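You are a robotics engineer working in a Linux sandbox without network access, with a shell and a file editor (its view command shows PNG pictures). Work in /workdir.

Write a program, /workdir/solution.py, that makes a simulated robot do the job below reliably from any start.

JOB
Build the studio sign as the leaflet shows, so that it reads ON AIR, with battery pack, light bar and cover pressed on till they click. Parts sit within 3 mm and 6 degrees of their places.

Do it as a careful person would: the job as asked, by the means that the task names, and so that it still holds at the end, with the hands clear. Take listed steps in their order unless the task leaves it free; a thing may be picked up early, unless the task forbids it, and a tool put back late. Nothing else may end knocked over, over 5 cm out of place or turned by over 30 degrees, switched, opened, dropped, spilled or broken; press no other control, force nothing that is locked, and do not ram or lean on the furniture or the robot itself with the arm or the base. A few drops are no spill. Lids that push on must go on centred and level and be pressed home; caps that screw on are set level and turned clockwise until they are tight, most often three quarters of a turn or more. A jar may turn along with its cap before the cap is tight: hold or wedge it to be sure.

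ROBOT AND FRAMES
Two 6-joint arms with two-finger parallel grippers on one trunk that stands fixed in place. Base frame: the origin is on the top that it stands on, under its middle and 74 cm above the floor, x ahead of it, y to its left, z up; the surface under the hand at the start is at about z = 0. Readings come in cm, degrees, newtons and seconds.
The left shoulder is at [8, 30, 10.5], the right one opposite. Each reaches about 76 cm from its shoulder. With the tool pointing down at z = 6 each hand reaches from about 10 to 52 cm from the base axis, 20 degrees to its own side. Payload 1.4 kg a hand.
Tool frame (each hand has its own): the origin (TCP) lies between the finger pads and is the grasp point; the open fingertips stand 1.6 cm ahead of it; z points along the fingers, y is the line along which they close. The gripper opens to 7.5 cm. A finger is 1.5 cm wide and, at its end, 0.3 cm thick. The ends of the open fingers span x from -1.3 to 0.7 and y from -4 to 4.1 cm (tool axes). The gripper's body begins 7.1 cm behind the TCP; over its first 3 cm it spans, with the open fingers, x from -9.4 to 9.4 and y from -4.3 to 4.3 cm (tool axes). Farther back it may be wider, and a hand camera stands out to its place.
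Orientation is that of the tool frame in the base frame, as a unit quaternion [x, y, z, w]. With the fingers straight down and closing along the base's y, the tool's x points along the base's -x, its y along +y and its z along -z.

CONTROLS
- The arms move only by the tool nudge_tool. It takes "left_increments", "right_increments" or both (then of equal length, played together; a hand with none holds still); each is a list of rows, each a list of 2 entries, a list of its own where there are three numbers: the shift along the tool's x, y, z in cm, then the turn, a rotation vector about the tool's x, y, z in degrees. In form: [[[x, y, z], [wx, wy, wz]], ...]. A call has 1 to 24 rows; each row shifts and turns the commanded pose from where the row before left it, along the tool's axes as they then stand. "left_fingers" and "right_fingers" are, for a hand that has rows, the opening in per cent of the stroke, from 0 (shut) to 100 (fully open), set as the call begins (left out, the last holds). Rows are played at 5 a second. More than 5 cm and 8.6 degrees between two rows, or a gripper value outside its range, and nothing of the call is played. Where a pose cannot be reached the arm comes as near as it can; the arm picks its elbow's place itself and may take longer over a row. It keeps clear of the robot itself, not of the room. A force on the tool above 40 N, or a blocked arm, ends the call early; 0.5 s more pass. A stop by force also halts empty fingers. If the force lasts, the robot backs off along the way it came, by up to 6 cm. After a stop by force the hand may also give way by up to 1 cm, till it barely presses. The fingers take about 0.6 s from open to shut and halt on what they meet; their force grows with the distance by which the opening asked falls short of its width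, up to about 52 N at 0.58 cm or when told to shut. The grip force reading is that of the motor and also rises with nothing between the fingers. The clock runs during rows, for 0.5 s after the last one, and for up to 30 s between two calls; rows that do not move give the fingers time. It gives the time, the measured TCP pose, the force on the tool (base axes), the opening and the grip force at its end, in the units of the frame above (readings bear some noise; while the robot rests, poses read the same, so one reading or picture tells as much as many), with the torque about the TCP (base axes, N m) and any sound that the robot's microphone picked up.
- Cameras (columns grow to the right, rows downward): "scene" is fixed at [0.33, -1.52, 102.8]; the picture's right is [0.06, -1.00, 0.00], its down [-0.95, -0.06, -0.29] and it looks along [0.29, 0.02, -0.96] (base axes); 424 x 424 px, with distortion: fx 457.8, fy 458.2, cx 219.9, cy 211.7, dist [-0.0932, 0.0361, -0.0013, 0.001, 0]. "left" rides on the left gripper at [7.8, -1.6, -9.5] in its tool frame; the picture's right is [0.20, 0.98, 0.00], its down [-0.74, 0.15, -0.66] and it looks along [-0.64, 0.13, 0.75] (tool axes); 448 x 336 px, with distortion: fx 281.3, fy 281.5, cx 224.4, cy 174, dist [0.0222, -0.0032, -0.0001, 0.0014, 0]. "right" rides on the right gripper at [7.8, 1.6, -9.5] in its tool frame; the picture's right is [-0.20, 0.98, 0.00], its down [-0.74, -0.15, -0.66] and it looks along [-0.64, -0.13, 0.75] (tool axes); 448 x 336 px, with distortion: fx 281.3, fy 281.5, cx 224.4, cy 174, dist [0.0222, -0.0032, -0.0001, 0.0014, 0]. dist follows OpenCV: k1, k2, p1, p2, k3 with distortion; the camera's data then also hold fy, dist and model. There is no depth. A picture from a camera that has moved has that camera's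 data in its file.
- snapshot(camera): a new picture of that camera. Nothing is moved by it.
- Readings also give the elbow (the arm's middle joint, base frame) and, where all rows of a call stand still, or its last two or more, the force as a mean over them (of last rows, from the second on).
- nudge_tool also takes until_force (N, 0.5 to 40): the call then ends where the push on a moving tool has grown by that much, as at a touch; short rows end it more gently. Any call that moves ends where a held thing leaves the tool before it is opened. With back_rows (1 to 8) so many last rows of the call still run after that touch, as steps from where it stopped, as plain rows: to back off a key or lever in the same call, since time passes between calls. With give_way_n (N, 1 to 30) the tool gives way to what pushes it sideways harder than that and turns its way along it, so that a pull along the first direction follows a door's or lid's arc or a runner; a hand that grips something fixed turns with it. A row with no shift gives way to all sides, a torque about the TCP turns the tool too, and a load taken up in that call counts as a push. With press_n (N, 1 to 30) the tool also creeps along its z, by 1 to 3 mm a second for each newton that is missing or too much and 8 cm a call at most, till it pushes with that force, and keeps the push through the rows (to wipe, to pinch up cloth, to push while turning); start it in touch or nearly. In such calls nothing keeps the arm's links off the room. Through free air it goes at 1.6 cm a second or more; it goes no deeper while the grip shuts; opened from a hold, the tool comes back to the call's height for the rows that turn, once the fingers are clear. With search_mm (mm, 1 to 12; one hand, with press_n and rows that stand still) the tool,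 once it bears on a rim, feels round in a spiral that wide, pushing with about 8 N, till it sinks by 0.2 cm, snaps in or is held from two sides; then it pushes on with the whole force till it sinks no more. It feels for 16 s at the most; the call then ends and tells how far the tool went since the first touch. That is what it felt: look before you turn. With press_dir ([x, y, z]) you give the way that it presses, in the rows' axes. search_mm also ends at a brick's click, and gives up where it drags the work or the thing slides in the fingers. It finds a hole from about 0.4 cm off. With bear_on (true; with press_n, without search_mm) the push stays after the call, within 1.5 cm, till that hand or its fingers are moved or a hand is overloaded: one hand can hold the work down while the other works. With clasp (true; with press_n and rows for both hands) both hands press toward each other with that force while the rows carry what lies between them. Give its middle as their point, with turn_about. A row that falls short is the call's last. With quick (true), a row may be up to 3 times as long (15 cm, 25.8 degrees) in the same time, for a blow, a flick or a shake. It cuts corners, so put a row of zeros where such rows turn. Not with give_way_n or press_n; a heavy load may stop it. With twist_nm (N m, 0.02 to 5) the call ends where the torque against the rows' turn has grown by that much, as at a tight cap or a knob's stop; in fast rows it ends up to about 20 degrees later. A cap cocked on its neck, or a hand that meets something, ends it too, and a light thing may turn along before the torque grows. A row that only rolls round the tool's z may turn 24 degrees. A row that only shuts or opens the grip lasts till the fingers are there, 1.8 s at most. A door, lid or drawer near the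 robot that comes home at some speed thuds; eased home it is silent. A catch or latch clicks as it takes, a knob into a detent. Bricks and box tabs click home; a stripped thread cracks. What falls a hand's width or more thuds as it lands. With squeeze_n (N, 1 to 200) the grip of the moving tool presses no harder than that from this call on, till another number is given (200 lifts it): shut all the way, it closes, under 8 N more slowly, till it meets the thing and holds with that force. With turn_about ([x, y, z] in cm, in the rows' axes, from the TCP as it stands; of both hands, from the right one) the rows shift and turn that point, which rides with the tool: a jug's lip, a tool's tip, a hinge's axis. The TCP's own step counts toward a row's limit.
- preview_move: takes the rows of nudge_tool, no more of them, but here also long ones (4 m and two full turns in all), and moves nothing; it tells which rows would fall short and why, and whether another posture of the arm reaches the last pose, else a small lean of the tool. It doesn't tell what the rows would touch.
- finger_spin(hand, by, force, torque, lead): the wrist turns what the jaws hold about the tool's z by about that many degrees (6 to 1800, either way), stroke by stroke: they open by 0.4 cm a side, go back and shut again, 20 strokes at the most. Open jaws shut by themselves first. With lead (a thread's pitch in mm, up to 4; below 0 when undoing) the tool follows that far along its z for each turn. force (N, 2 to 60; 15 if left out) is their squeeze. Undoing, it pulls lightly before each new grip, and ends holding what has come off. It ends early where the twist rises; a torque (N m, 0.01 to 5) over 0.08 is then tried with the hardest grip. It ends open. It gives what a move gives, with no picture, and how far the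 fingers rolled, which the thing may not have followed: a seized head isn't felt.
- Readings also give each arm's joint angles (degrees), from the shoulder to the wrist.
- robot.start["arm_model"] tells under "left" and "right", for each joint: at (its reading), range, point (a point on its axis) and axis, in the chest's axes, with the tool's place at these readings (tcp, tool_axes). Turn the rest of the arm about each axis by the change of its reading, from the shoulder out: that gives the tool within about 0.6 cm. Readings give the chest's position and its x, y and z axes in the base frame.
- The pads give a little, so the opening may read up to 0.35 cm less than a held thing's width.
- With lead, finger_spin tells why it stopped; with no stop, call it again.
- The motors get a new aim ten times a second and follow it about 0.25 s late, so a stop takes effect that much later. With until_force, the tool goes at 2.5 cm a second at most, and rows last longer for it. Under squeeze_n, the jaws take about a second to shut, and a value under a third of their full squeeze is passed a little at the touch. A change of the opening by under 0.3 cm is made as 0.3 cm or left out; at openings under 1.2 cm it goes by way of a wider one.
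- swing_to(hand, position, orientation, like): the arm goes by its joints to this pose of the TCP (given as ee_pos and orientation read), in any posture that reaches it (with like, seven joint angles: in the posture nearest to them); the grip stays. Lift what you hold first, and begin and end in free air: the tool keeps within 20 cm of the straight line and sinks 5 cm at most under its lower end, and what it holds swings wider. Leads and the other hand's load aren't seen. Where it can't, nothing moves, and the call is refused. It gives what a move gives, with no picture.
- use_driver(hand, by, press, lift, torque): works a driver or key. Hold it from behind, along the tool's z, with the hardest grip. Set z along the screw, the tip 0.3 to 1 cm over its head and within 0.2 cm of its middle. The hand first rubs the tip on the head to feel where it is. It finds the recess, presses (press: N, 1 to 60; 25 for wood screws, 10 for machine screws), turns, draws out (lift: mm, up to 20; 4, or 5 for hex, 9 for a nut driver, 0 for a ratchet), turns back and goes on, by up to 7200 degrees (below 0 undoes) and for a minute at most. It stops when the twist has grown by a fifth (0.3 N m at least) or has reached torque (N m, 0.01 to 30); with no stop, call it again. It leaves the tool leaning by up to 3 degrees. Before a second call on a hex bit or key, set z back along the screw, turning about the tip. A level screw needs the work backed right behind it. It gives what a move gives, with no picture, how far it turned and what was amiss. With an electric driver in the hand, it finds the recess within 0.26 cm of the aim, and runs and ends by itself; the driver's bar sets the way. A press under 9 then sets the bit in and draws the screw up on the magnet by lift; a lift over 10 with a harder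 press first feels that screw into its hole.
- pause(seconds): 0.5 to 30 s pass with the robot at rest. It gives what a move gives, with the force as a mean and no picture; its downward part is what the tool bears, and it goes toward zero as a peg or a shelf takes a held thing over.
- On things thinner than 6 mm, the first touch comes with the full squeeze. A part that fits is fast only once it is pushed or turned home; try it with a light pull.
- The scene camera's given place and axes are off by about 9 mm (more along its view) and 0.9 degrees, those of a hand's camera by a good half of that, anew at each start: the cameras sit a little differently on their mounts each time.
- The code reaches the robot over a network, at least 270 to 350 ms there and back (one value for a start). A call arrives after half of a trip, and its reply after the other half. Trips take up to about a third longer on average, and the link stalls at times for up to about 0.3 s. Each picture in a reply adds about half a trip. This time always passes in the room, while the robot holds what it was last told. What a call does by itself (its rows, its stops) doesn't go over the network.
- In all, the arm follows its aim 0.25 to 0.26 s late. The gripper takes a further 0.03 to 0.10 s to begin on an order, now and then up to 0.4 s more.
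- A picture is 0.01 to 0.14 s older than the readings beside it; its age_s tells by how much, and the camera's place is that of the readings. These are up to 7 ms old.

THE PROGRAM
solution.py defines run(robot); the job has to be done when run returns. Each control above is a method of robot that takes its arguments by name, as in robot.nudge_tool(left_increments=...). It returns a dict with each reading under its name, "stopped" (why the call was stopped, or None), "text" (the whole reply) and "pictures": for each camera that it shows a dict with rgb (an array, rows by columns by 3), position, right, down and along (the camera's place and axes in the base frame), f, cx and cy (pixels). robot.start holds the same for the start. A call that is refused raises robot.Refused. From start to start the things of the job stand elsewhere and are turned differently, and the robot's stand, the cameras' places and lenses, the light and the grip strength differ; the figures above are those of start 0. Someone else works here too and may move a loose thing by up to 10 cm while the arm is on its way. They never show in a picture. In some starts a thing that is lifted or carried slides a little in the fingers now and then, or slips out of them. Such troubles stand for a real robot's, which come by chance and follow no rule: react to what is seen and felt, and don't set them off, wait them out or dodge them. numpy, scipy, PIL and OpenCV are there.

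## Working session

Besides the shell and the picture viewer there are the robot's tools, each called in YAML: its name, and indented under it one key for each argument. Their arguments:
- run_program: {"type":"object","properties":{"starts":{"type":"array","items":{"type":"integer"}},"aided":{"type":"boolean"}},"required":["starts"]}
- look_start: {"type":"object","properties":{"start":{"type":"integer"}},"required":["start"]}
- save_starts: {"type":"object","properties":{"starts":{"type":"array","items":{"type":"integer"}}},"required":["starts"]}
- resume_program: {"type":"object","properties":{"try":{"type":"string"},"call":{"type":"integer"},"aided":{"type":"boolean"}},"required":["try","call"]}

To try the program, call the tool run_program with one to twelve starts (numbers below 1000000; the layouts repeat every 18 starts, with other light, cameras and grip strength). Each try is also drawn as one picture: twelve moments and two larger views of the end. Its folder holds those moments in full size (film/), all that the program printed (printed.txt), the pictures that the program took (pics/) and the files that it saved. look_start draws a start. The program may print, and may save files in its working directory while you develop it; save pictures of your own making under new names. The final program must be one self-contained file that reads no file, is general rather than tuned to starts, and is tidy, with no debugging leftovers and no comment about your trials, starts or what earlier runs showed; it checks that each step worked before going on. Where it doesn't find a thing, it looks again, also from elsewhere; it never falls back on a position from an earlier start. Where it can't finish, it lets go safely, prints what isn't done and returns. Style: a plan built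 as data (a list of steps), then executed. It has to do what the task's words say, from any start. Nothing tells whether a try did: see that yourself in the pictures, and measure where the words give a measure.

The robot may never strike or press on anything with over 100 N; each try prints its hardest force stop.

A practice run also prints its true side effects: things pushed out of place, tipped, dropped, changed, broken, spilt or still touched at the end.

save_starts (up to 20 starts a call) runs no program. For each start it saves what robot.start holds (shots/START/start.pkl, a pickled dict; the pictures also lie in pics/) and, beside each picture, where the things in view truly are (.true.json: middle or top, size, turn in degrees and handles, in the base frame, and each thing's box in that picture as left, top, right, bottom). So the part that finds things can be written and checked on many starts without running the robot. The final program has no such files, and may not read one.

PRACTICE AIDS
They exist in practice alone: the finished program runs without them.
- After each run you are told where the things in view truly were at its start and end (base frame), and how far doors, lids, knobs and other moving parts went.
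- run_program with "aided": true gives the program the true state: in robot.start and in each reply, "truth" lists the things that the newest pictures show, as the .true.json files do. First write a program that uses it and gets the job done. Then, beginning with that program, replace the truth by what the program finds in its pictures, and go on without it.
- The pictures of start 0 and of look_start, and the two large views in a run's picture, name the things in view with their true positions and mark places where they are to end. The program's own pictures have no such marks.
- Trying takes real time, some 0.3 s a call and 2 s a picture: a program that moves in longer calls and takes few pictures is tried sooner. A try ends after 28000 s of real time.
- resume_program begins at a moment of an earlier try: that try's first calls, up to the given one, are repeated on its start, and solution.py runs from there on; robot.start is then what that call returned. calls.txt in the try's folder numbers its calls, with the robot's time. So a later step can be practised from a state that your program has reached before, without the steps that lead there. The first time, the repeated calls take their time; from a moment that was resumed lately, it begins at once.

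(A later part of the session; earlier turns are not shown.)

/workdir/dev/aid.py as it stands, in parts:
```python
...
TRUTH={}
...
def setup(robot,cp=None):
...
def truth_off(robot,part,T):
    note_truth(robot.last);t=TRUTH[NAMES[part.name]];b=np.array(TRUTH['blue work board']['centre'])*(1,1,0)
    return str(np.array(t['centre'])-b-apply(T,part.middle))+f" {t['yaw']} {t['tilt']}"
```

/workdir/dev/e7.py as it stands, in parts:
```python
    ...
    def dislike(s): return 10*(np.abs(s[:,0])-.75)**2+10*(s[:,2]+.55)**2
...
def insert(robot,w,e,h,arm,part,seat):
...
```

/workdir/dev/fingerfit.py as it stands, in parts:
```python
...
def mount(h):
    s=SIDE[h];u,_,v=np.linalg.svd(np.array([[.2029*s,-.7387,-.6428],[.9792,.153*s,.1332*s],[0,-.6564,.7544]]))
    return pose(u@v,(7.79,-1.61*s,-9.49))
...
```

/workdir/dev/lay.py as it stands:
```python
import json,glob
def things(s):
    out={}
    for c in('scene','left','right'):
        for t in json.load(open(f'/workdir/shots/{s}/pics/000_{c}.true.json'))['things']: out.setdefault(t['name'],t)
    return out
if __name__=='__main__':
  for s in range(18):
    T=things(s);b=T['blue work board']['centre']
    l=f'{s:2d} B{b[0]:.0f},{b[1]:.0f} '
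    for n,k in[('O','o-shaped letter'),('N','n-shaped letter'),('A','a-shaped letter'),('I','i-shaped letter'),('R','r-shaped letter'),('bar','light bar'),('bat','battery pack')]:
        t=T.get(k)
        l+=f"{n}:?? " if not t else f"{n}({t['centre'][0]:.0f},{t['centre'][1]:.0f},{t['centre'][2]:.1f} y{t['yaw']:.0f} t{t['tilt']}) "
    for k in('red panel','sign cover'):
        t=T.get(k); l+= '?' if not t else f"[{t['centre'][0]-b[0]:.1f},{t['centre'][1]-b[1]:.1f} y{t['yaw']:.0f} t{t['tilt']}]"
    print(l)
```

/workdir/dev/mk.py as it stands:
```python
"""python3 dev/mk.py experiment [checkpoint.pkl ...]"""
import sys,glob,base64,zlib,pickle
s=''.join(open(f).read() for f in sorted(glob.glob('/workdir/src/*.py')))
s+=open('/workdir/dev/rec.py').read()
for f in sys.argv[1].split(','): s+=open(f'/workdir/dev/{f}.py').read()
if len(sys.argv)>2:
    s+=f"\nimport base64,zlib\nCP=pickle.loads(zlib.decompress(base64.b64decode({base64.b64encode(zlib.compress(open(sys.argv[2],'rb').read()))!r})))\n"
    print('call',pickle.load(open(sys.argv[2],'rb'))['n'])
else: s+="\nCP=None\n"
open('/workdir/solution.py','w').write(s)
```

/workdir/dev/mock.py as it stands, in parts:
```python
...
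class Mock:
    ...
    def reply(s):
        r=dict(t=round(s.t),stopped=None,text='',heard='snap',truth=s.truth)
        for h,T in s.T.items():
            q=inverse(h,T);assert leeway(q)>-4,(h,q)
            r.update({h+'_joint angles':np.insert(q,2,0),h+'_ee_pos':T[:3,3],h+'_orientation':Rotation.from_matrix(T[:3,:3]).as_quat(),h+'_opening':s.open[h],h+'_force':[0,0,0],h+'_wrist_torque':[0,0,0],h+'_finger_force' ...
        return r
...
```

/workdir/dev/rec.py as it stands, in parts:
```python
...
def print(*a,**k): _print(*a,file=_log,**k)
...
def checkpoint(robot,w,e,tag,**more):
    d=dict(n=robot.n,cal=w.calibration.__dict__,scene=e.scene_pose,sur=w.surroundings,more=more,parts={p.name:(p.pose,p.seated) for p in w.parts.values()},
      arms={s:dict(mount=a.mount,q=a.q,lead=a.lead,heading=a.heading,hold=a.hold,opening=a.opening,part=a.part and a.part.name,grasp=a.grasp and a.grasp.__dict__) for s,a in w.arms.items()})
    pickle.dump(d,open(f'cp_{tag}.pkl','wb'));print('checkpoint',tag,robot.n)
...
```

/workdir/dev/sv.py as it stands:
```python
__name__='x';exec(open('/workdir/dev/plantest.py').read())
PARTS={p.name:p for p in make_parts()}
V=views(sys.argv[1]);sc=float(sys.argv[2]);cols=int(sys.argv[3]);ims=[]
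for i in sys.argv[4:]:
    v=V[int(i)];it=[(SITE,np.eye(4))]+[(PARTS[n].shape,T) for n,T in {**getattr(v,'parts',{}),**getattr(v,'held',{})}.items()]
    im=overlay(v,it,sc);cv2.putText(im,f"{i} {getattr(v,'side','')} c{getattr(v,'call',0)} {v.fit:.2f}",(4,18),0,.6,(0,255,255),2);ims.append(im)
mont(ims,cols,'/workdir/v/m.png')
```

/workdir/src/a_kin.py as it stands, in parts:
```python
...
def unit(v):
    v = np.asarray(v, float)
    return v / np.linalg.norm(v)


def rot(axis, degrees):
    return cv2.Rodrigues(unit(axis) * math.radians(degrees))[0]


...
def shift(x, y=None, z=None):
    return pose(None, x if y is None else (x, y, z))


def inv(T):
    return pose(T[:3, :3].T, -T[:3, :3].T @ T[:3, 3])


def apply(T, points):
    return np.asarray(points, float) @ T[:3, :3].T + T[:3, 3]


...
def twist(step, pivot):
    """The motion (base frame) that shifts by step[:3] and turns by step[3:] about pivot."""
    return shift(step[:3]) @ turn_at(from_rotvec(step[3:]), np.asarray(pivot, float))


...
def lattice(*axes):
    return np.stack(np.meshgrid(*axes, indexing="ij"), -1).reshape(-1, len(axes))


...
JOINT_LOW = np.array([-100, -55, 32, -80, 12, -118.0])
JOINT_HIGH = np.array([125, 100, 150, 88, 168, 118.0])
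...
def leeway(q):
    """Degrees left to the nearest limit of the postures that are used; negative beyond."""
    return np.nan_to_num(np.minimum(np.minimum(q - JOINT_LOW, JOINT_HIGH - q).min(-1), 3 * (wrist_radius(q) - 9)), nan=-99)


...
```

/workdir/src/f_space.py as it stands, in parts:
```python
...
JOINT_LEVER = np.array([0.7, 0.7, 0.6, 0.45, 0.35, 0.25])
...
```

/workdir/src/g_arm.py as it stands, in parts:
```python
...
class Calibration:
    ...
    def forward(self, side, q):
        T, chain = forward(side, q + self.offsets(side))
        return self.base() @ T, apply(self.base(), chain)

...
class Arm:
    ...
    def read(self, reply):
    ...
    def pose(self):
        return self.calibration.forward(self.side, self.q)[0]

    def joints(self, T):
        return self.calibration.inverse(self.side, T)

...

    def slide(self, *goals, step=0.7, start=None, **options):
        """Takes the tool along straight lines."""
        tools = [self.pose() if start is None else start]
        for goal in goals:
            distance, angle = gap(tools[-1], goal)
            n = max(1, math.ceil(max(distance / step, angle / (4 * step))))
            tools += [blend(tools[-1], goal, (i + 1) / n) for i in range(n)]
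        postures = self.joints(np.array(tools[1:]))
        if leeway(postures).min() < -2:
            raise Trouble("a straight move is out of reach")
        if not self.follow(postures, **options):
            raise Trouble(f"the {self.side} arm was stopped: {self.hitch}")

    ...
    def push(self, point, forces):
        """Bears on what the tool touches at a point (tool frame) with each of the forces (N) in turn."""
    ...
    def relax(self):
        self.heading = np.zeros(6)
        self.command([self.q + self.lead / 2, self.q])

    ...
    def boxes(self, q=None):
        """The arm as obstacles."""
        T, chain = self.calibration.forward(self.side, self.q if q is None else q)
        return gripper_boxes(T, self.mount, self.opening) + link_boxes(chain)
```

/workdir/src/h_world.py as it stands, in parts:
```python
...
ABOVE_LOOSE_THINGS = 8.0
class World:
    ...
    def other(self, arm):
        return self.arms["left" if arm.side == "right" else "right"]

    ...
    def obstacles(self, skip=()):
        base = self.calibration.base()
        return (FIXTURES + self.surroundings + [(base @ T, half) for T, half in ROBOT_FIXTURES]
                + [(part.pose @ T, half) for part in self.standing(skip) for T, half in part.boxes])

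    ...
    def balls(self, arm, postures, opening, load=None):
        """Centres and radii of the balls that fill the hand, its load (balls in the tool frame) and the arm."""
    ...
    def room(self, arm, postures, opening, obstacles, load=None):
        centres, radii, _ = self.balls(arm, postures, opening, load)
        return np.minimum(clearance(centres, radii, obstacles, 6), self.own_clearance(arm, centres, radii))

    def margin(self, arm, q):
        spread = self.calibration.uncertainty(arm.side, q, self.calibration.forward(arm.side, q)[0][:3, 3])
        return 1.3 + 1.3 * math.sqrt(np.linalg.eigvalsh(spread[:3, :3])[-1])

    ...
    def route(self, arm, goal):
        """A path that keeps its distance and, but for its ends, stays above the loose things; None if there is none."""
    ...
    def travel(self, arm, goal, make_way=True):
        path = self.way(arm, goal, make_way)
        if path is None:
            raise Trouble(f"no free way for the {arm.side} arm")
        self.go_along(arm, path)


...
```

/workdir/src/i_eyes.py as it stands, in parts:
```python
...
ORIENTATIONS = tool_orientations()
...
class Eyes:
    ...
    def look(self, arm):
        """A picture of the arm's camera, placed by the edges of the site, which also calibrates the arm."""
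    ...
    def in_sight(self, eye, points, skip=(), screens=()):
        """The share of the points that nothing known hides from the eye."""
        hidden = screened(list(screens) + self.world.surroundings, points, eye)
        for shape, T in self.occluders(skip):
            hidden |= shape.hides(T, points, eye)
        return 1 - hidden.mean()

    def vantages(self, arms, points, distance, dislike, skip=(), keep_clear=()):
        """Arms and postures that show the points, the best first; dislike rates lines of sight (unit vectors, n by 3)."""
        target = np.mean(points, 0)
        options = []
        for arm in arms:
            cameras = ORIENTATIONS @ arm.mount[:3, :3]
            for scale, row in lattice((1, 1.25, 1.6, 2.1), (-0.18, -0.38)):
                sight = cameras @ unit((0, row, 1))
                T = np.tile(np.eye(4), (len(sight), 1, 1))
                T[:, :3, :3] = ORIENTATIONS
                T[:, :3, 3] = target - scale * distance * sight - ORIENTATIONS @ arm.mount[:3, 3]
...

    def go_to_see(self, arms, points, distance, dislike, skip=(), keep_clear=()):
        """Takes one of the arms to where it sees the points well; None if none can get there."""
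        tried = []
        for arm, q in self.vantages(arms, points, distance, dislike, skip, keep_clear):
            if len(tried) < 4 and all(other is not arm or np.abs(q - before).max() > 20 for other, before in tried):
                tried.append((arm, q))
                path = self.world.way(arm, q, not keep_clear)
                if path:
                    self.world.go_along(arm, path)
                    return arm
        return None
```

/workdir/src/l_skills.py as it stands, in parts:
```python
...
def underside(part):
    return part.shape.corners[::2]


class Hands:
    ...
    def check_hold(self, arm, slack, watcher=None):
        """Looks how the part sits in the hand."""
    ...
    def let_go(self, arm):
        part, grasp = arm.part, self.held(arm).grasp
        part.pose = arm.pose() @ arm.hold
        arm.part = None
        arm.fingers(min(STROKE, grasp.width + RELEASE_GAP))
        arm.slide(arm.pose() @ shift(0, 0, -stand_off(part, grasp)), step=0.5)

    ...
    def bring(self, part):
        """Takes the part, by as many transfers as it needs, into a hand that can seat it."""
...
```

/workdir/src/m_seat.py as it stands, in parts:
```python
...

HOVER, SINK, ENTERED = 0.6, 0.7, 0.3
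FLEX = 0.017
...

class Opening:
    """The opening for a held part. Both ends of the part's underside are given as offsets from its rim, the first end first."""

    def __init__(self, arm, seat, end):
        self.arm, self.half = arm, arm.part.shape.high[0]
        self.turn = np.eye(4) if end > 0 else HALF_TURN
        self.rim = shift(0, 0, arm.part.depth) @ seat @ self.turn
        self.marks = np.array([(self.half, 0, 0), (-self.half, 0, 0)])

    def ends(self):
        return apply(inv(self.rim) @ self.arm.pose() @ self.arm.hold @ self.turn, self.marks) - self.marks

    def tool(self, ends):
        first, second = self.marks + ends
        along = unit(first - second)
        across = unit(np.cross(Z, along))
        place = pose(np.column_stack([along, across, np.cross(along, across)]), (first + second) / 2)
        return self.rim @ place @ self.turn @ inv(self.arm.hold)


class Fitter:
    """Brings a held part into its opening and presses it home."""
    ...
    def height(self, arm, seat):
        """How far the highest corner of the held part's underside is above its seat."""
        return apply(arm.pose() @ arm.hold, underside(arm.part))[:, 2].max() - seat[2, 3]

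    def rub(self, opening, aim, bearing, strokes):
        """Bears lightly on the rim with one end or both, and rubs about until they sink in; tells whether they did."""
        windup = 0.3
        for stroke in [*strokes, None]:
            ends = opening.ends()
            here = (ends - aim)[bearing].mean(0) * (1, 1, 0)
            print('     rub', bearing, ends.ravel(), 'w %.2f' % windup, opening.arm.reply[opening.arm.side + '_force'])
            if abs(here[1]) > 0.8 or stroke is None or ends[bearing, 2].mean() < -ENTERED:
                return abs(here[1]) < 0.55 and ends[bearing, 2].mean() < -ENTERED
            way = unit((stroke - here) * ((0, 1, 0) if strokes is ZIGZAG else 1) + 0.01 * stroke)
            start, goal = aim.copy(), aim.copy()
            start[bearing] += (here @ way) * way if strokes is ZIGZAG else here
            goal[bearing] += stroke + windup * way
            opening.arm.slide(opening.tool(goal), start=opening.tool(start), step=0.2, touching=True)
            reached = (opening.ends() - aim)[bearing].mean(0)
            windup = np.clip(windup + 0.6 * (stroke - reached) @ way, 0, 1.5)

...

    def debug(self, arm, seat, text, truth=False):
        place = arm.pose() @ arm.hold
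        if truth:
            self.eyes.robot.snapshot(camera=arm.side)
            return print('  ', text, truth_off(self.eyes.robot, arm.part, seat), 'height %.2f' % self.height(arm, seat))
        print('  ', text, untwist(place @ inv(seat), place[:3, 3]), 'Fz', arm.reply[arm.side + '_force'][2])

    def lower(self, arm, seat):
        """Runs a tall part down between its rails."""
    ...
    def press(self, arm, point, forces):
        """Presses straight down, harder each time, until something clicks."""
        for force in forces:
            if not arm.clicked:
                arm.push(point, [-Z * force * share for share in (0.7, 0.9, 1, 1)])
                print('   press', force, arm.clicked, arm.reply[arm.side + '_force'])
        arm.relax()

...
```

```bash
cd /workdir && sed -n '/== battery/,/== light/p' runs/019_start1/log.txt | cut -c1-120 | head -60; sed -n '/== red/,$p' runs/019_start1/log.txt | cut -c1-130 | head -48;  sed -n '/== red/,$p' runs/019_start6/log.txt | cut -c1-130 | head -32; python3 dev/sv.py 019_start12 1.2 3 -3 -2 -1
```

```text
== battery pack
  pick fit 0.78 [ 0.1  -0.07 -0.11 -0.01 -0.21 -0.29]
  closed 2.6 2.52 [ 0.11 -0.04 -0.1  -0.28  0.5  -0.12]
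battery pack right seat 1.4 [ 0.   -0.5  -0.87] 73.2
  hold 0.88 fit 0.76 [ 0.09 -0.02 -0.02  0.17  1.18  0.01] truth [-0.02 -0.03 -0.05] 91.0 2
checkpoint pack 41
  hold 0.87 fit 0.76 [ 0.02  0.01 -0.02 -0.13 -0.05 -0.14] truth [ 0.02 -0.09 -0.04] 90.0 1
   imposed [-0.1  -0.16  0.05]
     rub [0, 1] [ 0.33 -0.1   0.05  0.33 -0.12  0.  ] w 0.30 [-1.4, 1.1, 8.2]
     rub [0, 1] [ 0.4  -0.08  0.05  0.4  -0.07 -0.02] w 0.61 [3.6, 3.1, 4.2]
     rub [0, 1] [ 0.23 -0.14  0.06  0.23 -0.18 -0.03] w 0.81 [-1.6, 5.9, 4.7]
     rub [0, 1] [0.51 0.17 0.11 0.51 0.19 0.06] w 0.80 [4.9, 3.9, 3.1]
     rub [0, 1] [ 0.27 -0.11  0.04  0.27 -0.14 -0.09] w 1.12 [0.2, 5.5, 3.9]
     rub [0, 1] [ 1.14 -0.37  0.05  1.14 -0.35  0.05] w 0.67 [-1.5, -7.2, 2.0]
     rub [0, 1] [ 0.56 -0.19  0.1   0.56 -0.2  -0.04] w 1.22 [1.9, 6.4, 3.0]
     rub [0, 1] [ 0.28 -1.15  0.2   0.28 -1.17  0.07] w 1.12 [0.7, 6.3, 3.3]
   TRIAL 0 False 24s [1.13 0.5  1.1 ] 91.0 3 height 1.24
  hold 0.89 fit 0.79 [-0.06  0.16  0.03  0.04 -0.14  0.09] truth [ 0.05 -0.07  0.03] 90.0 1
   imposed [-0.07 -0.09 -0.62]
     rub [0, 1] [-0.09  0.26 -0.04 -0.09  0.25 -0.02] w 0.30 [-1.7, 1.3, 10.1]
     rub [0, 1] [ 0.    0.23 -0.05  0.    0.23 -0.03] w 0.30 [-0.7, -5.3, 2.5]
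     rub [0, 1] [-0.16 -0.23 -0.08 -0.16 -0.25 -0.07] w 0.28 [-6.6, -2.9, 4.9]
     rub [0, 1] [-0.05 -0.07 -0.18 -0.05 -0.05 -0.13] w 0.51 [-0.3, -4.5, 0.8]
     rub [0, 1] [-0.21 -0.08 -0.27 -0.21 -0.09 -0.32] w 0.56 [0.9, 6.3, 3.2]
     rub [0, 1] [-0.09 -0.1  -0.34 -0.09 -0.09 -0.24] w 0.81 [-2.6, -7.9, 1.4]
     rub [0, 1] [-0.1   0.03 -0.2  -0.1   0.07 -0.22] w 0.96 [6.2, 5.5, 0.7]
     rub [0, 1] [-0.25 -0.26 -0.34 -0.25 -0.3  -0.26] w 1.11 [-8.4, -7.2, 3.5]
   TRIAL 1 True 20s [0.13 0.   0.7 ] 92.0 3 height 0.76
  hold 0.89 fit 0.76 [-0.07  0.09  0.04 -0.34 -0.08 -0.5 ] truth [-0.   -0.07 -0.03] 90.0 1
   imposed [-0.11  0.19 -0.58]
     rub [0, 1] [ 0.09 -0.05 -0.22  0.09 -0.08 -0.23] w 0.30 [-1.2, 1.4, 4.7]
     rub [0, 1] [ 0.17  0.06 -0.16  0.17  0.07 -0.2 ] w 0.44 [5.7, 4.9, 0.4]
     rub [0, 1] [ 0.03 -0.1  -0.21  0.03 -0.14 -0.26] w 0.54 [-2.1, 1.8, 2.0]
     rub [0, 1] [ 0.23 -0.05 -0.18  0.23 -0.04 -0.16] w 0.65 [-1.0, -6.6, -1.2]
     rub [0, 1] [ 0.02 -0.09 -0.17  0.02 -0.11 -0.26] w 0.84 [0.9, 7.1, 2.7]
     rub [0, 1] [ 0.17 -0.11 -0.23  0.17 -0.12 -0.16] w 0.94 [-3.7, -8.2, 0.9]
     rub [0, 1] [ 0.09 -0.    0.04  0.09 -0.01 -0.04] w 1.19 [4.3, 7.2, 0.3]
     rub [0, 1] [-0.03 -0.25 -0.19 -0.03 -0.3  -0.16] w 1.27 [-9.2, -5.9, 3.4]
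     rub [0, 1] [ 0.24  0.09 -0.04  0.25  0.15 -0.05] w 1.41 [6.2, 5.1, 0.2]
     rub [0, 1] [-0.1  -0.14 -0.21 -0.1  -0.18 -0.33] w 1.50 [-2.5, 4.1, 3.4]
     rub [0, 1] [ 0.3  -0.05 -0.2   0.3  -0.   -0.1 ] w 1.50 [-0.4, -8.1, -2.0]
     rub [0, 1] [-0.08 -0.08  0.02 -0.08 -0.1  -0.14] w 1.50 [2.0, 8.3, 0.1]
     rub [0, 1] [ 0.14 -0.16 -0.29  0.15 -0.16 -0.14] w 1.50 [-3.6, -10.2, 1.0]
   TRIAL 2 False 38s [0.13 0.1  0.7 ] 91.0 4 height 0.86
  hold 0.88 fit 0.72 [-0.07 -0.19  0.02 -0.27  0.73 -0.39] truth [ 0.02 -0.03 -0.04] 91.0 2
   imposed [-0. -0. -0.]
     rub [0, 1] [-0.12 -0.03 -0.23 -0.12 -0.03 -0.21] w 0.30 [-0.4, -0.1, 5.3]
     rub [0, 1] [-0.01  0.14 -0.27 -0.01  0.11 -0.25] w 0.37 [-6.8, -5.3, 1.3]
     rub [0, 1] [-0.19 -0.07 -0.18 -0.19 -0.06 -0.16] w 0.45 [3.8, 3.4, 2.6]
     rub [0, 1] [ 0.01  0.08 -0.24  0.01  0.06 -0.17] w 0.60 [0.5, 6.3, 2.3]
     rub [0, 1] [-0.19  0.02 -0.14 -0.19  0.02 -0.17] w 0.67 [-2.7, -7.0, -1.6]
     rub [0, 1] [ 0.    0.07 -0.19  0.    0.06 -0.08] w 0.89 [2.4, 7.3, 1.9]
     rub [0, 1] [-0.08  0.12 -0.14 -0.08  0.11 -0.19] w 1.02 [-3.4, -8.1, 1.0]
     rub [0, 1] [-0.07 -0.12 -0.09 -0.07 -0.08  0.01] w 1.22 [5.9, 5.7, 1.5]
     rub [0, 1] [ 0.13  0.28 -0.22  0.13  0.22 -0.18] w 1.29 [-9.7, -4.6, 1.7]
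     rub [0, 1] [-0.3  -0.19  0.17 -0.3  -0.15  0.12] w 1.38 [1.4, -2.7, 1.4]
     rub [0, 1] [ 0.16  0.2  -0.25  0.17  0.15 -0.11] w 1.50 [-1.1, 7.7, 3.4]
     rub [0, 1] [-0.17  0.11 -0.06 -0.17  0.15 -0.21] w 1.50 [-2.3, -9.6, 0.1]
     rub [0, 1] [ 0.12  0.05 -0.08  0.13  0.04  0.08] w 1.50 [3.9, 8.1, -0.5]
   TRIAL 3 False 37s [-0.08 -0.1   0.9 ] 90.0 4 height 1.15
== red panel
  locate red panel [0.76 0.76 0.71 0.71]
  pick fit 0.63 [ 0.07  0.31  0.01 -0.21 -0.05 -0.95]
  closed 0.4 0.32 [-0.09 -0.1   0.05 -0.24 -0.17 -0.17]
red panel right seat 1.9 [ 0.5   0.   -0.87] 373.9
  hold 0.82 0.00 fit 0.74 [ 0.01 -0.07  0.03  0.27 -0.24 -0.51] truth [ 0.02 -0.09  0.17] 90.0 1
  hold 0.82 0.69 fit 0.72 [ 0.07 -0.05 -0.27 -0.08 -0.07 -0.41] truth [ 0.01  0.09 -0.09] 90.0 1
checkpoint panel 194
  hold 0.81 0.69 fit 0.72 [-0.06  0.02  0.13  0.49 -0.4  -0.06] truth [ 0.09  0.07 -0.07] 90.0 3
   imposed [ 0.1  0.1 -0.2]
     rub [0] [-0.37 -0.06 -0.09 -0.29 -0.08  1.81] w 0.30 [3.1, 4.1, 7.6]
     rub [0] [-0.38  0.03 -0.12 -0.3  -0.27  1.78] w 0.43 [-6.3, -1.3, -1.0]
     rub [0] [-0.49 -0.06 -0.12 -0.38  0.8   1.96] w 0.58 [5.5, 1.1, 6.5]
     rub [0] [-0.38  0.26 -0.77 -0.3  -0.46  0.93] w 0.63 [-6.0, -1.8, -5.1]
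     rub [1] [ 0.04  0.15 -0.66  0.04  0.11 -0.11] w 0.30 [-3.8, -4.5, -4.9]
     rub [1] [ 0.06  0.11 -0.66  0.06  0.27 -0.17] w 0.44 [-4.9, -3.1, -4.0]
     rub [1] [-0.07  0.24 -0.67 -0.06 -0.03 -0.12] w 0.45 [3.3, 4.0, 2.7]
     rub [1] [ 0.09  0.06 -0.66  0.09  0.26 -0.19] w 0.65 [-4.4, -3.5, -4.9]
     rub [1] [-0.08  0.28 -0.68 -0.07 -0.11 -0.12] w 0.67 [3.9, 3.8, 2.8]
     rub [1] [ 0.11  0.02 -0.66  0.12  0.36 -0.22] w 0.89 [-5.0, -4.1, -4.4]
     rub [1] [-0.12  0.34 -0.68 -0.11 -0.16 -0.12] w 0.94 [5.1, 4.3, 3.2]
     rub [1] [ 0.16 -0.   -0.66  0.17  0.46 -0.27] w 1.15 [-5.6, -2.9, -4.3]
     rub [1] [-0.11  0.35 -0.7  -0.09 -0.24 -0.16] w 1.21 [4.6, 3.6, 1.7]
   TRIAL 0 False 43s [ 0.12 -0.3   8.15] 90.0 1 height 8.46
  hold 0.82 0.69 fit 0.73 [ 0.14  0.09 -0.15 -0.64  0.49  0.13] truth [ 0.02  0.14 -0.12] 89.0 3
   imposed [ 0.02 -0.    0.12]
     rub [0] [-0.23 -0.16 -0.02 -0.15  0.2   1.96] w 0.30 [3.9, 1.2, 9.0]
     rub [0] [-0.17  0.   -0.05 -0.1  -0.23  1.74] w 0.45 [-5.4, -2.5, 0.0]
     rub [0] [-0.53 -0.14 -0.38 -0.42  0.63  1.71] w 0.55 [4.6, 1.9, 5.8]
     rub [1] [-0.18 -0.06 -0.4  -0.17  0.05  0.45] w 0.30 [-3.5, -2.7, -1.9]
     rub [1] [-0.07 -0.03 -0.4  -0.06  0.2   0.27] w 0.25 [-4.7, -2.9, -2.2]
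     rub [1] [-0.03  0.29 -0.41 -0.02 -0.16  0.15] w 0.41 [4.6, 3.3, 2.1]
     rub [1] [ 0.1   0.06 -0.6   0.11  0.15 -0.22] w 0.45 [-5.2, -2.6, -3.2]
     rub [1] [-0.05  0.24 -0.69 -0.04 -0.2  -0.19] w 0.65 [5.4, 4.0, 3.4]
     rub [1] [ 0.1   0.03 -0.72  0.1   0.22 -0.26] w 0.71 [-4.7, -3.5, -3.9]
     rub [1] [-0.1   0.31 -0.74 -0.08 -0.23 -0.21] w 0.95 [4.7, 3.8, 1.5]
     rub [1] [ 0.05  0.02 -0.75  0.06  0.37 -0.34] w 0.98 [-3.8, -2.7, -5.1]
   TRIAL 1 True 25s [ 0.02 -0.2   8.05] 90.0 1 height 8.29
  hold 0.79 0.69 fit 0.74 [ 0.24  0.04 -0.17 -0.26  2.21 -0.03] truth [ 0.02  0.14 -0.1 ] 90.0 2
   imposed [ 0.01 -0.1  -0.64]
     rub [0] [-0.45 -0.08 -0.89 -0.39 -0.12  0.74] w 0.30 [3.0, 4.3, 3.2]
     rub [1] [ 0.22 -0.01 -0.84  0.22 -0.05 -0.48] w 0.30 [-2.2, -3.5, -4.6]
   TRIAL 2 True 9s [ 0.02 -0.2   7.85] 90.0 1 height 8.14
  hold 0.81 0.69 fit 0.72 [-0.1   0.    0.08 -0.26  0.03 -0.52] truth [ 0.04  0.11 -0.03] 90.0 4
   imposed [ 0. -0. -0.]
     rub [0] [-0.37  0.04 -0.88 -0.31 -0.01  0.7 ] w 0.30 [5.3, 2.7, 1.5]
     rub [1] [ 0.1   0.14 -0.49  0.11  0.12  0.14] w 0.30 [-3.4, -5.5, -4.2]
     rub [1] [ 0.08  0.15 -0.45  0.1   0.62  0.08] w 0.10 [-4.7, -3.3, -4.6]
== red panel
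  locate red panel [0.75 0.75 0.74 0.73]
  pick fit 0.67 [-0.15  0.15 -0.1  -0.28  0.33 -0.23]
  closed 0.4 0.35 [-0.02 -0.08  0.01  1.61  0.86  0.5 ]
red panel right hand over 10.5 [ 0.71  0.   -0.71] 285.0
  hold 0.00 0.00 fit 0.77 [-0.13 -0.05 -0.37 -0.05 -0.57 -0.49] truth [-0.08  0.06 -0.34] 90.0 17
  hand-over fit 0.76 [ 0.01  0.28 -0.48 -0.78 -0.34 -0.22]
  hand-over fit 0.78 [-0.08 -0.07 -0.11 -0.27  0.19 -0.02]
  hand-over fit 0.76 [-0.12 -0.    0.02  0.13  0.29  0.16]
  closed 0.4 0.32 [ 0.17 -0.3   0.1  -0.58  1.43  1.17]
red panel left seat 6.0 [-0.71  0.   -0.71] 309.8
  hold 0.87 0.00 fit 0.77 [-0.65 -0.07  0.91  0.19 -1.95 -0.11] truth [ 0.07 -0.55 -0.79] 89.0 4
  hold 0.91 0.00 fit 0.76 [-0.65 -0.07  0.88  0.19 -1.83 -0.12] truth [ 0.08 -0.56 -0.82] 89.0 4
checkpoint panel 179
  hold 0.90 0.00 fit 0.72 [-0.1  -0.02 -0.02  0.14 -0.69 -0.19] truth [ 0.04 -0.62 -0.85] 90.0 7
   imposed [-0.03 -0.03 -0.55]
     rub [0] [-0.4  -0.1  -0.64 -0.33 -0.11  1.08] w 0.30 [4.2, -6.9, 1.6]
     rub [1] [-0.02 -0.27  0.02 -0.01 -0.35  0.57] w 0.30 [-4.6, 10.5, -5.8]
     rub [1] [-0.01 -0.42  0.01 -0.   -0.23  0.56] w 0.53 [-3.1, 5.9, -3.5]
     rub [1] [-0.02 -0.4  -0.21 -0.   -1.19  0.32] w 0.06 [5.1, -6.8, 2.4]
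   TRIAL 0 False 15s [ 1.02 -0.3   7.85] 92.0 4 height 8.94
  hold 0.90 0.00 fit 0.69 [ 0.01  0.02 -0.04 -0.42  0.53 -0.49] truth [ 0.12 -0.52 -0.78] 91.0 5
   imposed [-0.04 -0.1   0.32]
     rub [0] [-0.65  0.1  -0.66 -0.58  0.19  1.14] w 0.30 [4.7, -10.7, 4.2]
     rub [1] [-0.33 -0.19  0.07 -0.31 -0.09  1.03] w 0.30 [-5.0, 10.4, -6.7]
     rub [1] [-0.31 -0.2   0.2  -0.29  0.35  1.04] w 0.30 [-6.4, 9.1, -6.3]
     rub [1] [-0.1  -0.07 -0.24 -0.08 -0.53  0.39] w 0.10 [6.6, -8.5, 3.1]
     rub [1] [-0.09 -0.45 -0.07 -0.08 -0.35  0.51] w 0.58 [-5.6, 8.7, -6.1]
     rub [1] [-0.09 -0.47 -0.12 -0.09 -0.37  0.46] w 0.62 [-5.0, 8.0, -5.5]
     rub [1] [ 0.06 -0.6  -0.1   0.08  0.27  0.37] w 0.79 [-3.7, 5.9, -4.1]
     rub [1] [ 0.13 -0.55 -0.36  0.14 -0.26  0.08] w 0.87 [8.3, -7.9, 5.2]
     rub [1] [ 0.   -0.62 -0.04  0.05  0.71  0.47] w 0.84 [-5.4, 9.2, -6.5]
```

View /workdir/v/m.png

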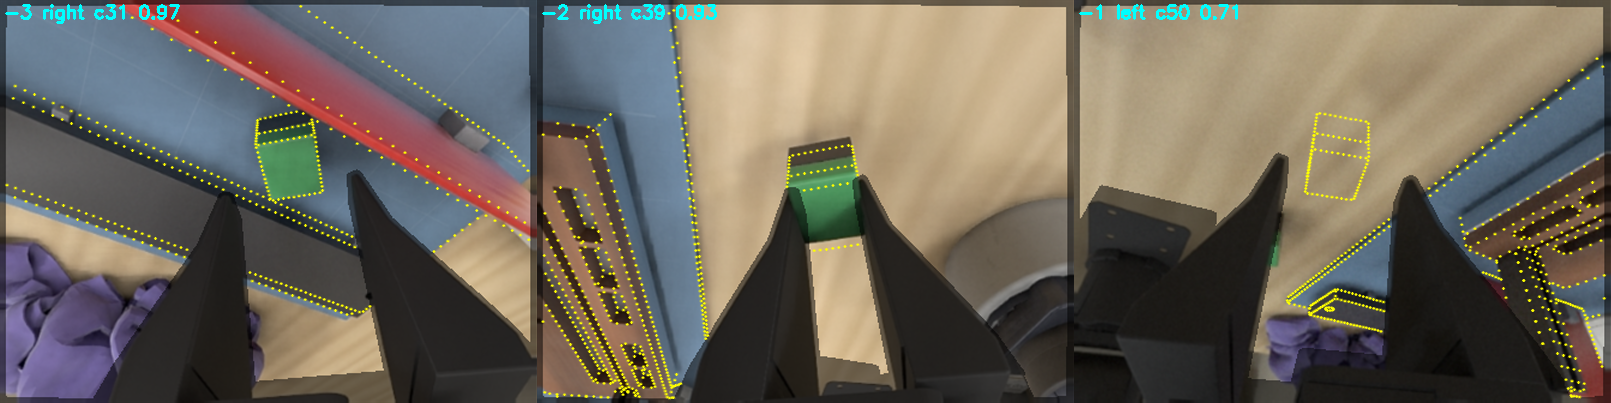

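```bash
cd /workdir && cat > dev/off.py <<'EOF'
"""offline world from a checkpoint"""
import sys,os,pickle,time
sys.path.insert(0,'/workdir/dev');os.makedirs('/tmp/off',exist_ok=True);os.chdir('/tmp/off')
import glob
for f in sorted(glob.glob('/workdir/src/*.py')): exec(open(f).read())
exec(open('/workdir/dev/rec.py').read());exec(open('/workdir/dev/aid.py').read());print=_print
class R0:
    start=pickle.load(open('/workdir/shots/0/start.pkl','rb'));Refused=Exception
def load(run,tag): return setup(R0(),pickle.load(open(f'/workdir/runs/{run}/cp_{tag}.pkl','rb')))
EOF
cat > dev/t3.py <<'EOF'
exec(open('/workdir/dev/off.py').read())
robot,w,e,pl,h,more=load('019_start6','panel')
arm=w.arms[more['side']];other=w.other(arm);part=arm.part;place=more['seat'];print(arm.q,other.q,other.opening)
keep_clear = [b for hh in (0, part.depth + 3) for b in arm.boxes(arm.joints(shift(0, 0, hh) @ place @ inv(arm.hold)))]
low = apply(shift(0, 0, part.depth + 0.5) @ place, underside(part))
points = np.vstack([low, (low + low.mean(0)) / 2, low + (0, 0, part.shape.high[2] / 2)])
V=e.vantages([other], points, 14 + part.shape.high[0],lambda sight: 10 * (np.abs(sight @ place[:3, 1]) - 0.7) ** 2 + 10 * (sight[:, 2] + 0.55) ** 2,[part], keep_clear)
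for a,q in V:
    C=w.calibration.forward(a.side,q)[0]@a.mount;print(q,C[:3,3],unit(points.mean(0)-C[:3,3]),w.route(a,q) is not None)
print(w.room(other,other.q[None],7.5,w.obstacles()+arm.boxes()))
EOF
python3 dev/t3.py
```

```text
[ 63.94  43.66  31.53  62.47  73.01 -21.85] [-80.71 -18.02  96.65  77.59  89.86  -0.76] 7.45
[5.65]
```

```bash
cd /workdir && cat >> dev/t3.py <<'EOF'
# brute force in joint space
rng=np.random.default_rng(0);q=rng.uniform(JOINT_LOW+3,JOINT_HIGH-3,(400000,6));q=q[leeway(q)>3]
T=w.calibration.forward(other.side,q)[0];C=T@other.mount;loc=np.einsum('nji,nj->ni',C[:,:3,:3],points.mean(0)-C[:,:3,3])
u,v=loc[:,0]/loc[:,2],loc[:,1]/loc[:,2];d=np.linalg.norm(loc,axis=1);s=(points.mean(0)-C[:,:3,3])/d[:,None]
ok=(loc[:,2]>0)&(np.abs(u)<.3)&(v<-.1)&(v>-.45)&(d>16)&(d<50)&(np.abs(s[:,0])>.3)&(T[:,2,3]>9.6)
q,s,d,T=q[ok],s[ok],d[ok],T[ok];room=w.room(other,q,7.5,w.obstacles()+keep_clear);print(len(q),(room>2).sum())
k=np.flatnonzero(room>2);k=k[np.argsort(d[k]+20*np.abs(s[k,2]+.4))][:12]
for i in k: print(q[i],s[i],'%.0f'%d[i],T[i,:3,2],'%.1f'%room[i])
EOF
python3 dev/t3.py
```

```text
[ 63.94  43.66  31.53  62.47  73.01 -21.85] [-80.71 -18.02  96.65  77.59  89.86  -0.76] 7.45
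[5.65]
104 8
[-20.71   0.94  99.76  84.16  42.61 -53.24] [ 0.41  0.77 -0.48] 16 [ 0.21  0.66 -0.72] 2.9
[-37.58 -41.78 129.13  67.66  45.78   3.5 ] [ 0.85  0.07 -0.52] 19 [ 0.67  0.31 -0.67] 2.4
[-37.94 -33.37 131.62  61.86  42.24  18.92] [ 0.74  0.08 -0.67] 17 [ 0.64  0.39 -0.66] 3.7
[-10.59 -41.67 116.63  72.7   76.42  13.03] [ 0.81 -0.   -0.59] 21 [ 0.59  0.07 -0.81] 2.1
[-39.22 -18.06 116.78  83.81  41.27 -74.81] [ 0.64  0.73 -0.22] 22 [ 0.44  0.55 -0.71] 2.0
[-20.84 -15.38 110.98  81.99  72.17  33.25] [ 0.46 -0.   -0.89] 16 [ 0.16  0.2  -0.97] 2.5
[ 66.81 -42.1  122.49  77.27 120.93  51.86] [ 0.92 -0.25 -0.29] 25 [ 0.66  0.1  -0.75] 3.5
[-51.22 -44.42 143.93  68.6   36.61  81.7 ] [ 0.3   0.27 -0.91] 18 [ 0.69  0.36 -0.63] 3.8
```

```bash
cd /workdir && python3 - <<'EOF'
p='src/g_arm.py';s=open(p).read()
s=s.replace('''    def slide(self, *goals, step=0.7, start=None, **options):''','''    def slide(self, *goals, step=0.7, **options):''').replace("tools = [self.pose() if start is None else start]","tools = [self.pose()]")
open(p,'w').write(s)

p='src/m_seat.py';s=open(p).read()
a=s.index('HOVER, SINK');b=s.index('class Opening')
s=s[:a]+'''HOVER, DIP, DIPS, CAPTURE = 0.5, 1.35, 12, 0.12
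FLEX = 0.017
PRESSES = (15, 21, 27)


def wiggle(force):
    """A push straight down that sways round a little, to help a part down its lead-in."""
    return [-Z * force * 0.6] + [force * (0.3 * rot(Z, turn) @ X - Z) for turn in range(0, 576, 72)] + [-Z * force]


def captured(landings, holes, blur):
    return 1 / (1 + np.exp(np.minimum(30, (cdist(landings, holes, "chebyshev") - CAPTURE) / blur)))


'''+s[b:]
a=s.index('    def rub(');b=s.index('    def debug(')
s=s[:a]+'''    def sinks(self, opening, bearing):
        """Tells whether the ends that bear on the rim have gone in; a short part is helped by a push."""
        arm, depth = opening.arm, -opening.ends()[bearing, 2].mean()
        for force in () if arm.part.long else (5, 10):
            if 0.017 * force - 0.25 < depth < 0.45 or force == 5 and depth < 0.45:
                arm.push(arm.hold[:3, 3], wiggle(force))
                depth = -opening.ends()[:, 2].mean() - FLEX * force
                print('       push', force, '%.2f' % depth)
        return depth > 0.35

    def dip(self, opening, hover, bearing, along):
        """Dips one end or both onto the rim, each time where the opening is now most likely to be, until they go in."""
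        holes = lattice(np.arange(-0.6, 0.61, 0.06) if along else [0], np.arange(-0.6, 0.61, 0.06), [0])
        chances, correction = np.exp(-0.5 * (holes ** 2).sum(1) / 0.16 ** 2), np.zeros(3)
        for attempt in range(DIPS):
            aim = holes[(captured(holes, holes, 0.05) @ chances).argmax()]
            ends = hover.copy()
            ends[bearing] += aim + correction
            above = ends.copy()
            above[bearing] += 0.3 * Z
            opening.arm.slide(*[opening.tool(e) for e in (above, ends, ends - DIP * Z)], step=0.3, touching=True)
            landing = (opening.ends() - hover)[bearing].mean(0) * (along, 1, 0)
            print('     dip', bearing, aim[:2], opening.ends().ravel(), opening.arm.reply[opening.arm.side + '_force'])
            if self.sinks(opening, bearing):
                return abs(landing[1]) < 0.7
            chances *= 1 - 0.7 * captured([landing], holes, 0.03)[0]
            correction = np.clip(correction - 0.6 * (landing - aim), -0.5, 0.5)
            if not opening.arm.part.long:
                opening.arm.relax()
        return False

    def enter(self, arm, seat, watcher):
        """Brings the part a little way into its opening: a short part at once, a long one end by end."""
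        part = arm.part
        in_slot = part.long and not part.on_pins
        hover = np.array([(0, 0, HOVER), (0, 0, HOVER + 1.6 * part.long)]) - 0.35 * in_slot * X
        opening = max((Opening(arm, seat, end) for end in (1, -1)),
                      key=lambda o: min(6, leeway(arm.joints(o.tool(hover)))) - np.linalg.norm(apply(o.rim, o.marks[0]) - o.tool(hover)[:3, 3]) / 10)
        arm.slide(opening.tool(hover + 0.5 * Z), step=0.5)
        self.hands.check_hold(arm, 0.15, watcher)
        self.disturb(arm)
        if not part.long:
            return self.dip(opening, hover + 0.2 * Z, [0, 1], True)
        if not self.dip(opening, hover, [0], part.on_pins):
            return False
        found = opening.ends()[0] * (part.on_pins, 1, 0) + 0.3 * in_slot * X
        return self.dip(opening, found + np.outer((-min(1.2, 0.6 * part.depth), HOVER - 0.1), Z), [1], False)

'''+s[b:]
open(p,'w').write(s)

p='src/i_eyes.py';s=open(p).read()
a=s.index('        target = np.mean(points, 0)');b=s.index('    def go_to_see(')
s=s[:a]+'''        target, obstacles, found = np.mean(points, 0), self.world.obstacles() + list(keep_clear), []
        for arm in arms:
            costs, postures = [], []
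            for scale, column, row in lattice((0.75, 1, 1.25, 1.6, 2.1), (-0.2, 0, 0.2), (-0.18, -0.38)):
                sight = ORIENTATIONS @ arm.mount[:3, :3] @ unit((column, row, 1))
                T = np.tile(np.eye(4), (len(sight), 1, 1))
                T[:, :3, :3] = ORIENTATIONS
                T[:, :3, 3] = target - scale * distance * sight - ORIENTATIONS @ arm.mount[:3, 3]
                q = arm.joints(T)
                usable = (leeway(q) > 3) & (T[:, 2, 3] > ABOVE_LOOSE_THINGS + 1.6)
                local = ((points - T[:, None, :3, 3]) @ ORIENTATIONS - arm.mount[:3, 3]) @ arm.mount[:3, :3]
                u, v = local[..., 0] / local[..., 2], local[..., 1] / local[..., 2]
                framed = (np.abs(u) < 0.72) & (v > -0.56) & ((v < -0.06) | (np.abs(u) < 0.15) & (v < 0.3))
                cost = (dislike(sight) + 2.5 * abs(math.log(scale)) + 2 * abs(column) + 4 * (1 - framed.mean(1))
                        + np.linalg.norm((q - arm.q) * JOINT_LEVER, axis=1) / 80)
                costs.append(cost[usable])
                postures.append(q[usable])
            costs, postures = np.concatenate(costs), np.vstack(postures)
            mine = []
            for batch in np.array_split(np.argsort(costs), 1 + len(costs) // 200):
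                if not len(batch) or len(mine) >= 12 and costs[batch[0]] > sorted(c for c, _, _ in mine)[4] or len(mine) > 80:
                    break
                centres, radii, T = self.world.balls(arm, postures[batch], arm.opening)
                room = self.world.room(arm, postures[batch], arm.opening, obstacles)
                for k in np.flatnonzero(((centres[..., 2] - radii).min(1) > ABOVE_LOOSE_THINGS)
                                        & (room > self.world.margin(arm, postures[batch[0]]) + 0.3)):
                    q = postures[batch[k]]
                    if all(np.abs(q - other).max() > 10 for _, _, other in mine):
                        seen = self.in_sight(apply(T[k], arm.mount[:3, 3]), points, skip, keep_clear)
                        mine.append((costs[batch[k]] + 6 * (1 - seen), arm, q))
            found += mine
        return [(arm, q) for _, arm, q in sorted(found, key=lambda option: option[0])]

'''+s[b:]
open(p,'w').write(s)
EOF
sed -i '/^# brute/,$d' dev/t3.py; time python3 dev/t3.py
cat > dev/e10.py <<'EOF'
def run(robot):
    robot,w,e,pl,h,more=setup(robot);f=Fitter(w,e,h);rng=np.random.default_rng(5)
    f.checkpoint=lambda arm,seat:None
    def disturb(arm):
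        P=arm.pose()@arm.hold;d=rng.normal(size=6)*(.12,.12,0,0,0,.5)*f.noise;print('   imposed',d[[0,1,5]]);arm.hold=inv(arm.pose())@twist(d,P[:3,3])@P
    f.disturb=disturb
    for name in ['battery pack','light bar','red panel','cover']:
      part=w.parts[name];print('==',name)
      for again in range(3):
        try:
            arm,seat=h.bring(part)
            w.travel(arm, arm.joints(shift(0, 0, part.depth + 2.5) @ seat @ inv(arm.hold)))
            watcher = h.watcher(arm, seat) if part.tall else None
            h.check_hold(arm, 0.5, watcher)
            checkpoint(robot,w,e,name.split()[-1],truth=TRUTH,seat=seat,side=arm.side,name=name)
            n=1+2*part.tall+part.on_pins
            for k in range(n+3):
                f.noise=k<n;t=arm.reply['t']
                ok=f.enter(arm,seat,watcher);f.debug(arm,seat,f'TRIAL {k} {ok} {arm.reply["t"]-t:.0f}s',True)
                if ok and k>=n: break
                arm.slide(shift(0,0,part.depth+1.5-f.height(arm,seat)+1.2*part.tall)@arm.pose(),step=.4)
            else: return
            arm.clicked=False
            if part.tall: f.lower(arm,seat)
            f.press(arm, arm.hold[:3, 3], PRESSES if part.clicks else (5,))
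            h.let_go(arm);part.pose=seat;f.eyes.look(arm);print('  result',arm.clicked,truth_off(robot,part,seat));break
        except Trouble as x: print('TROUBLE',x)
      else: return
EOF
python3 dev/mk.py aid,e10 && python3 dev/mock.py 3 6 2>&1 | tail
```

```text
[ 63.94  43.66  31.53  62.47  73.01 -21.85] [-80.71 -18.02  96.65  77.59  89.86  -0.76] 7.45
[-22.44 -14.31 106.22  78.84  52.59 -41.36] [-19.59 -11.48  22.87] [ 0.59  0.6  -0.53] True
[-23.84 -37.31 113.09  80.96  61.1  -74.67] [-23.65 -16.61  24.22] [ 0.6   0.66 -0.45] True
[-17.65 -33.98 118.07  67.    57.01 -41.33] [-21.8  -10.45  21.14] [ 0.71  0.55 -0.44] True
[-24.57 -17.56 108.78  83.78  41.12 -61.26] [-19.85 -12.49  21.25] [ 0.61  0.66 -0.45] True
[ 67.43 -37.25 117.72  83.57 124.69  58.78] [-31.19   7.11  21.03] [ 0.9  -0.28 -0.33] False
[-31.41 -11.6  109.42  84.81  37.88 -44.67] [-21.04 -10.62  22.05] [ 0.67  0.56 -0.49] True
[-30.59 -23.35 116.39  73.37  42.98 -48.99] [-21.33 -11.95  19.77] [ 0.68  0.63 -0.37] True
[-20.52 -24.03 111.99  73.76  49.03 -60.52] [-18.63 -13.58  21.14] [ 0.54  0.71 -0.44] True
[-21.28 -23.51 116.74  81.09  45.   -80.27] [-18.85 -14.71  18.57] [ 0.55  0.77 -0.31] True
[-11.56 -33.33 102.35  83.24  66.91 -62.97] [-22.51 -14.36  28.07] [ 0.56  0.57 -0.6 ] True
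[-18.76 -41.17 128.4   61.8   53.3  -62.91] [-20.53 -13.69  17.72] [ 0.64  0.72 -0.26] True
[-12.35 -42.43 122.41  68.44  76.11  13.26] [-24.41  -0.15  22.87] [ 0.85  0.01 -0.53] True
[-23.3  -24.37 113.4   73.26  56.54 -25.38] [-22.18  -8.17  22.87] [ 0.73  0.43 -0.53] True
[ -24.21  -43.21  130.93   73.24   41.88 -111.25] [-16.2  -16.52  17.89] [ 0.41  0.87 -0.27] True
[-43.87 -43.13 132.65  74.14  50.    18.09] [-23.7    0.53  23.91] [ 0.81 -0.03 -0.59] True
[-39.7  -29.21 124.09  76.26  47.35  24.43] [-19.93  -1.14  27.75] [ 0.61  0.06 -0.79] True
[-16.68 -14.97 108.81  83.17  66.22  -3.87] [-21.28  -4.03  26.05] [ 0.68  0.21 -0.7 ] True
[-38.47 -43.91 130.42  73.06  52.22  43.75] [-19.83   1.91  27.75] [ 0.61 -0.1  -0.79] True
[-18.74 -12.16 102.77  81.27  61.78 -21.73] [-19.77  -8.17  25.53] [ 0.6   0.43 -0.67] True
[ -25.3   -24.65  119.43   83.89   40.75 -108.02] [-15.58 -16.94  17.39] [ 0.38  0.89 -0.24] True
[ -8.65 -26.79 102.17  84.5   72.04 -79.69] [-18.09 -17.24  28.55] [ 0.39  0.68 -0.62] True
[-43.51 -17.79 121.87  81.47  43.17  19.8 ] [-18.32  -3.93  28.42] [ 0.53  0.21 -0.83] True
[-33.09 -40.74 126.84  70.74  54.12  30.16] [-21.44   1.47  26.42] [ 0.69 -0.08 -0.72] True
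[-20.03 -24.58 111.69  81.34  70.9   23.72] [-20.14   0.26  27.63] [ 0.62 -0.01 -0.78] True
[-12.31 -13.61 106.14  79.82  57.99 -71.83] [-15.05 -15.4   21.63] [ 0.35  0.81 -0.47] True
[-47.82 -31.42 130.33  78.89  46.19  14.01] [-22.45  -1.64  25.36] [ 0.74  0.09 -0.66] True
[-15.58 -32.44 115.76  80.88  76.41  42.84] [-19.67   3.31  27.63] [ 0.6  -0.17 -0.78] True
[-21.06 -38.19 126.62  72.29  45.15 -82.13] [-19.72 -14.49  17.39] [ 0.6   0.76 -0.24] True
[-20.13 -13.61 104.29  82.63  45.18 -78.75] [-14.77 -15.79  21.14] [ 0.34  0.83 -0.44] True
[-20.82 -34.18 118.95  69.63  63.79  -7.63] [-23.82  -4.31  22.87] [ 0.82  0.23 -0.53] True
[-36.75 -15.57 115.59  81.11  45.97   8.86] [-19.24  -4.1   27.75] [ 0.57  0.22 -0.79] True
[-11.04 -36.13 117.46  75.45  79.62  30.17] [-22.2    2.31  25.53] [ 0.73 -0.12 -0.67] True
[-32.78 -26.69 119.08  73.99  45.69  -5.46] [-22.73  -3.95  24.49] [ 0.76  0.21 -0.62] True
[-31.18 -39.83 125.78  68.54  52.03  13.94] [-23.26  -0.08  24.49] [ 0.79  0.   -0.62] True
[-47.44 -33.14 130.43  77.91  43.61  34.94] [-18.99  -1.21  28.42] [ 0.56  0.06 -0.83] True
[-12.38 -47.16 130.95  59.12  55.93 -82.16] [-17.21 -15.42  19.42] [ 0.47  0.81 -0.35] True
[-32.37 -14.69 112.03  80.75  46.16  -5.02] [-20.42  -5.28  26.42] [ 0.64  0.28 -0.72] True
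[ -4.89 -38.26 118.01  82.07  85.17  67.13] [-18.43   6.13  27.63] [ 0.53 -0.32 -0.78] True
[-29.71 -42.24 132.83  63.27  36.83 -92.44] [-17.21 -16.48  16.07] [ 0.47  0.87 -0.18] True
[-45.05 -37.87 119.77  84.67  39.98  60.88] [-16.67  -0.6   36.66] [ 0.33  0.02 -0.94] True
[-55.14 -36.81 136.7   82.49  43.09  24.43] [-21.68  -0.58  26.25] [ 0.7   0.03 -0.71] True
[-17.6  -29.05 114.15  75.59  70.79  10.1 ] [-22.32  -1.36  25.53] [ 0.74  0.07 -0.67] True
[-63.79 -27.23 142.03  84.19  32.72  31.67] [-18.94  -4.93  27.71] [ 0.56  0.26 -0.79] True
[-50.44 -38.54 142.71  76.13  31.06  54.56] [-17.5   -2.11  29.25] [ 0.48  0.11 -0.87] True
[-32.16 -34.05 113.13  83.2   47.32  54.59] [-17.53   2.08  36.26] [ 0.36 -0.08 -0.93] True
[-58.04 -39.54 139.    81.14  37.92  41.89] [-18.94  -1.7   28.41] [ 0.56  0.09 -0.82] True
[5.65]
start 3 t 303 calls 111 pics 45 cpu 4
start 6 t 357 calls 128 pics 47 cpu 5
real	0m9.087s
user	0m9.227s
sys	0m0.048s
```

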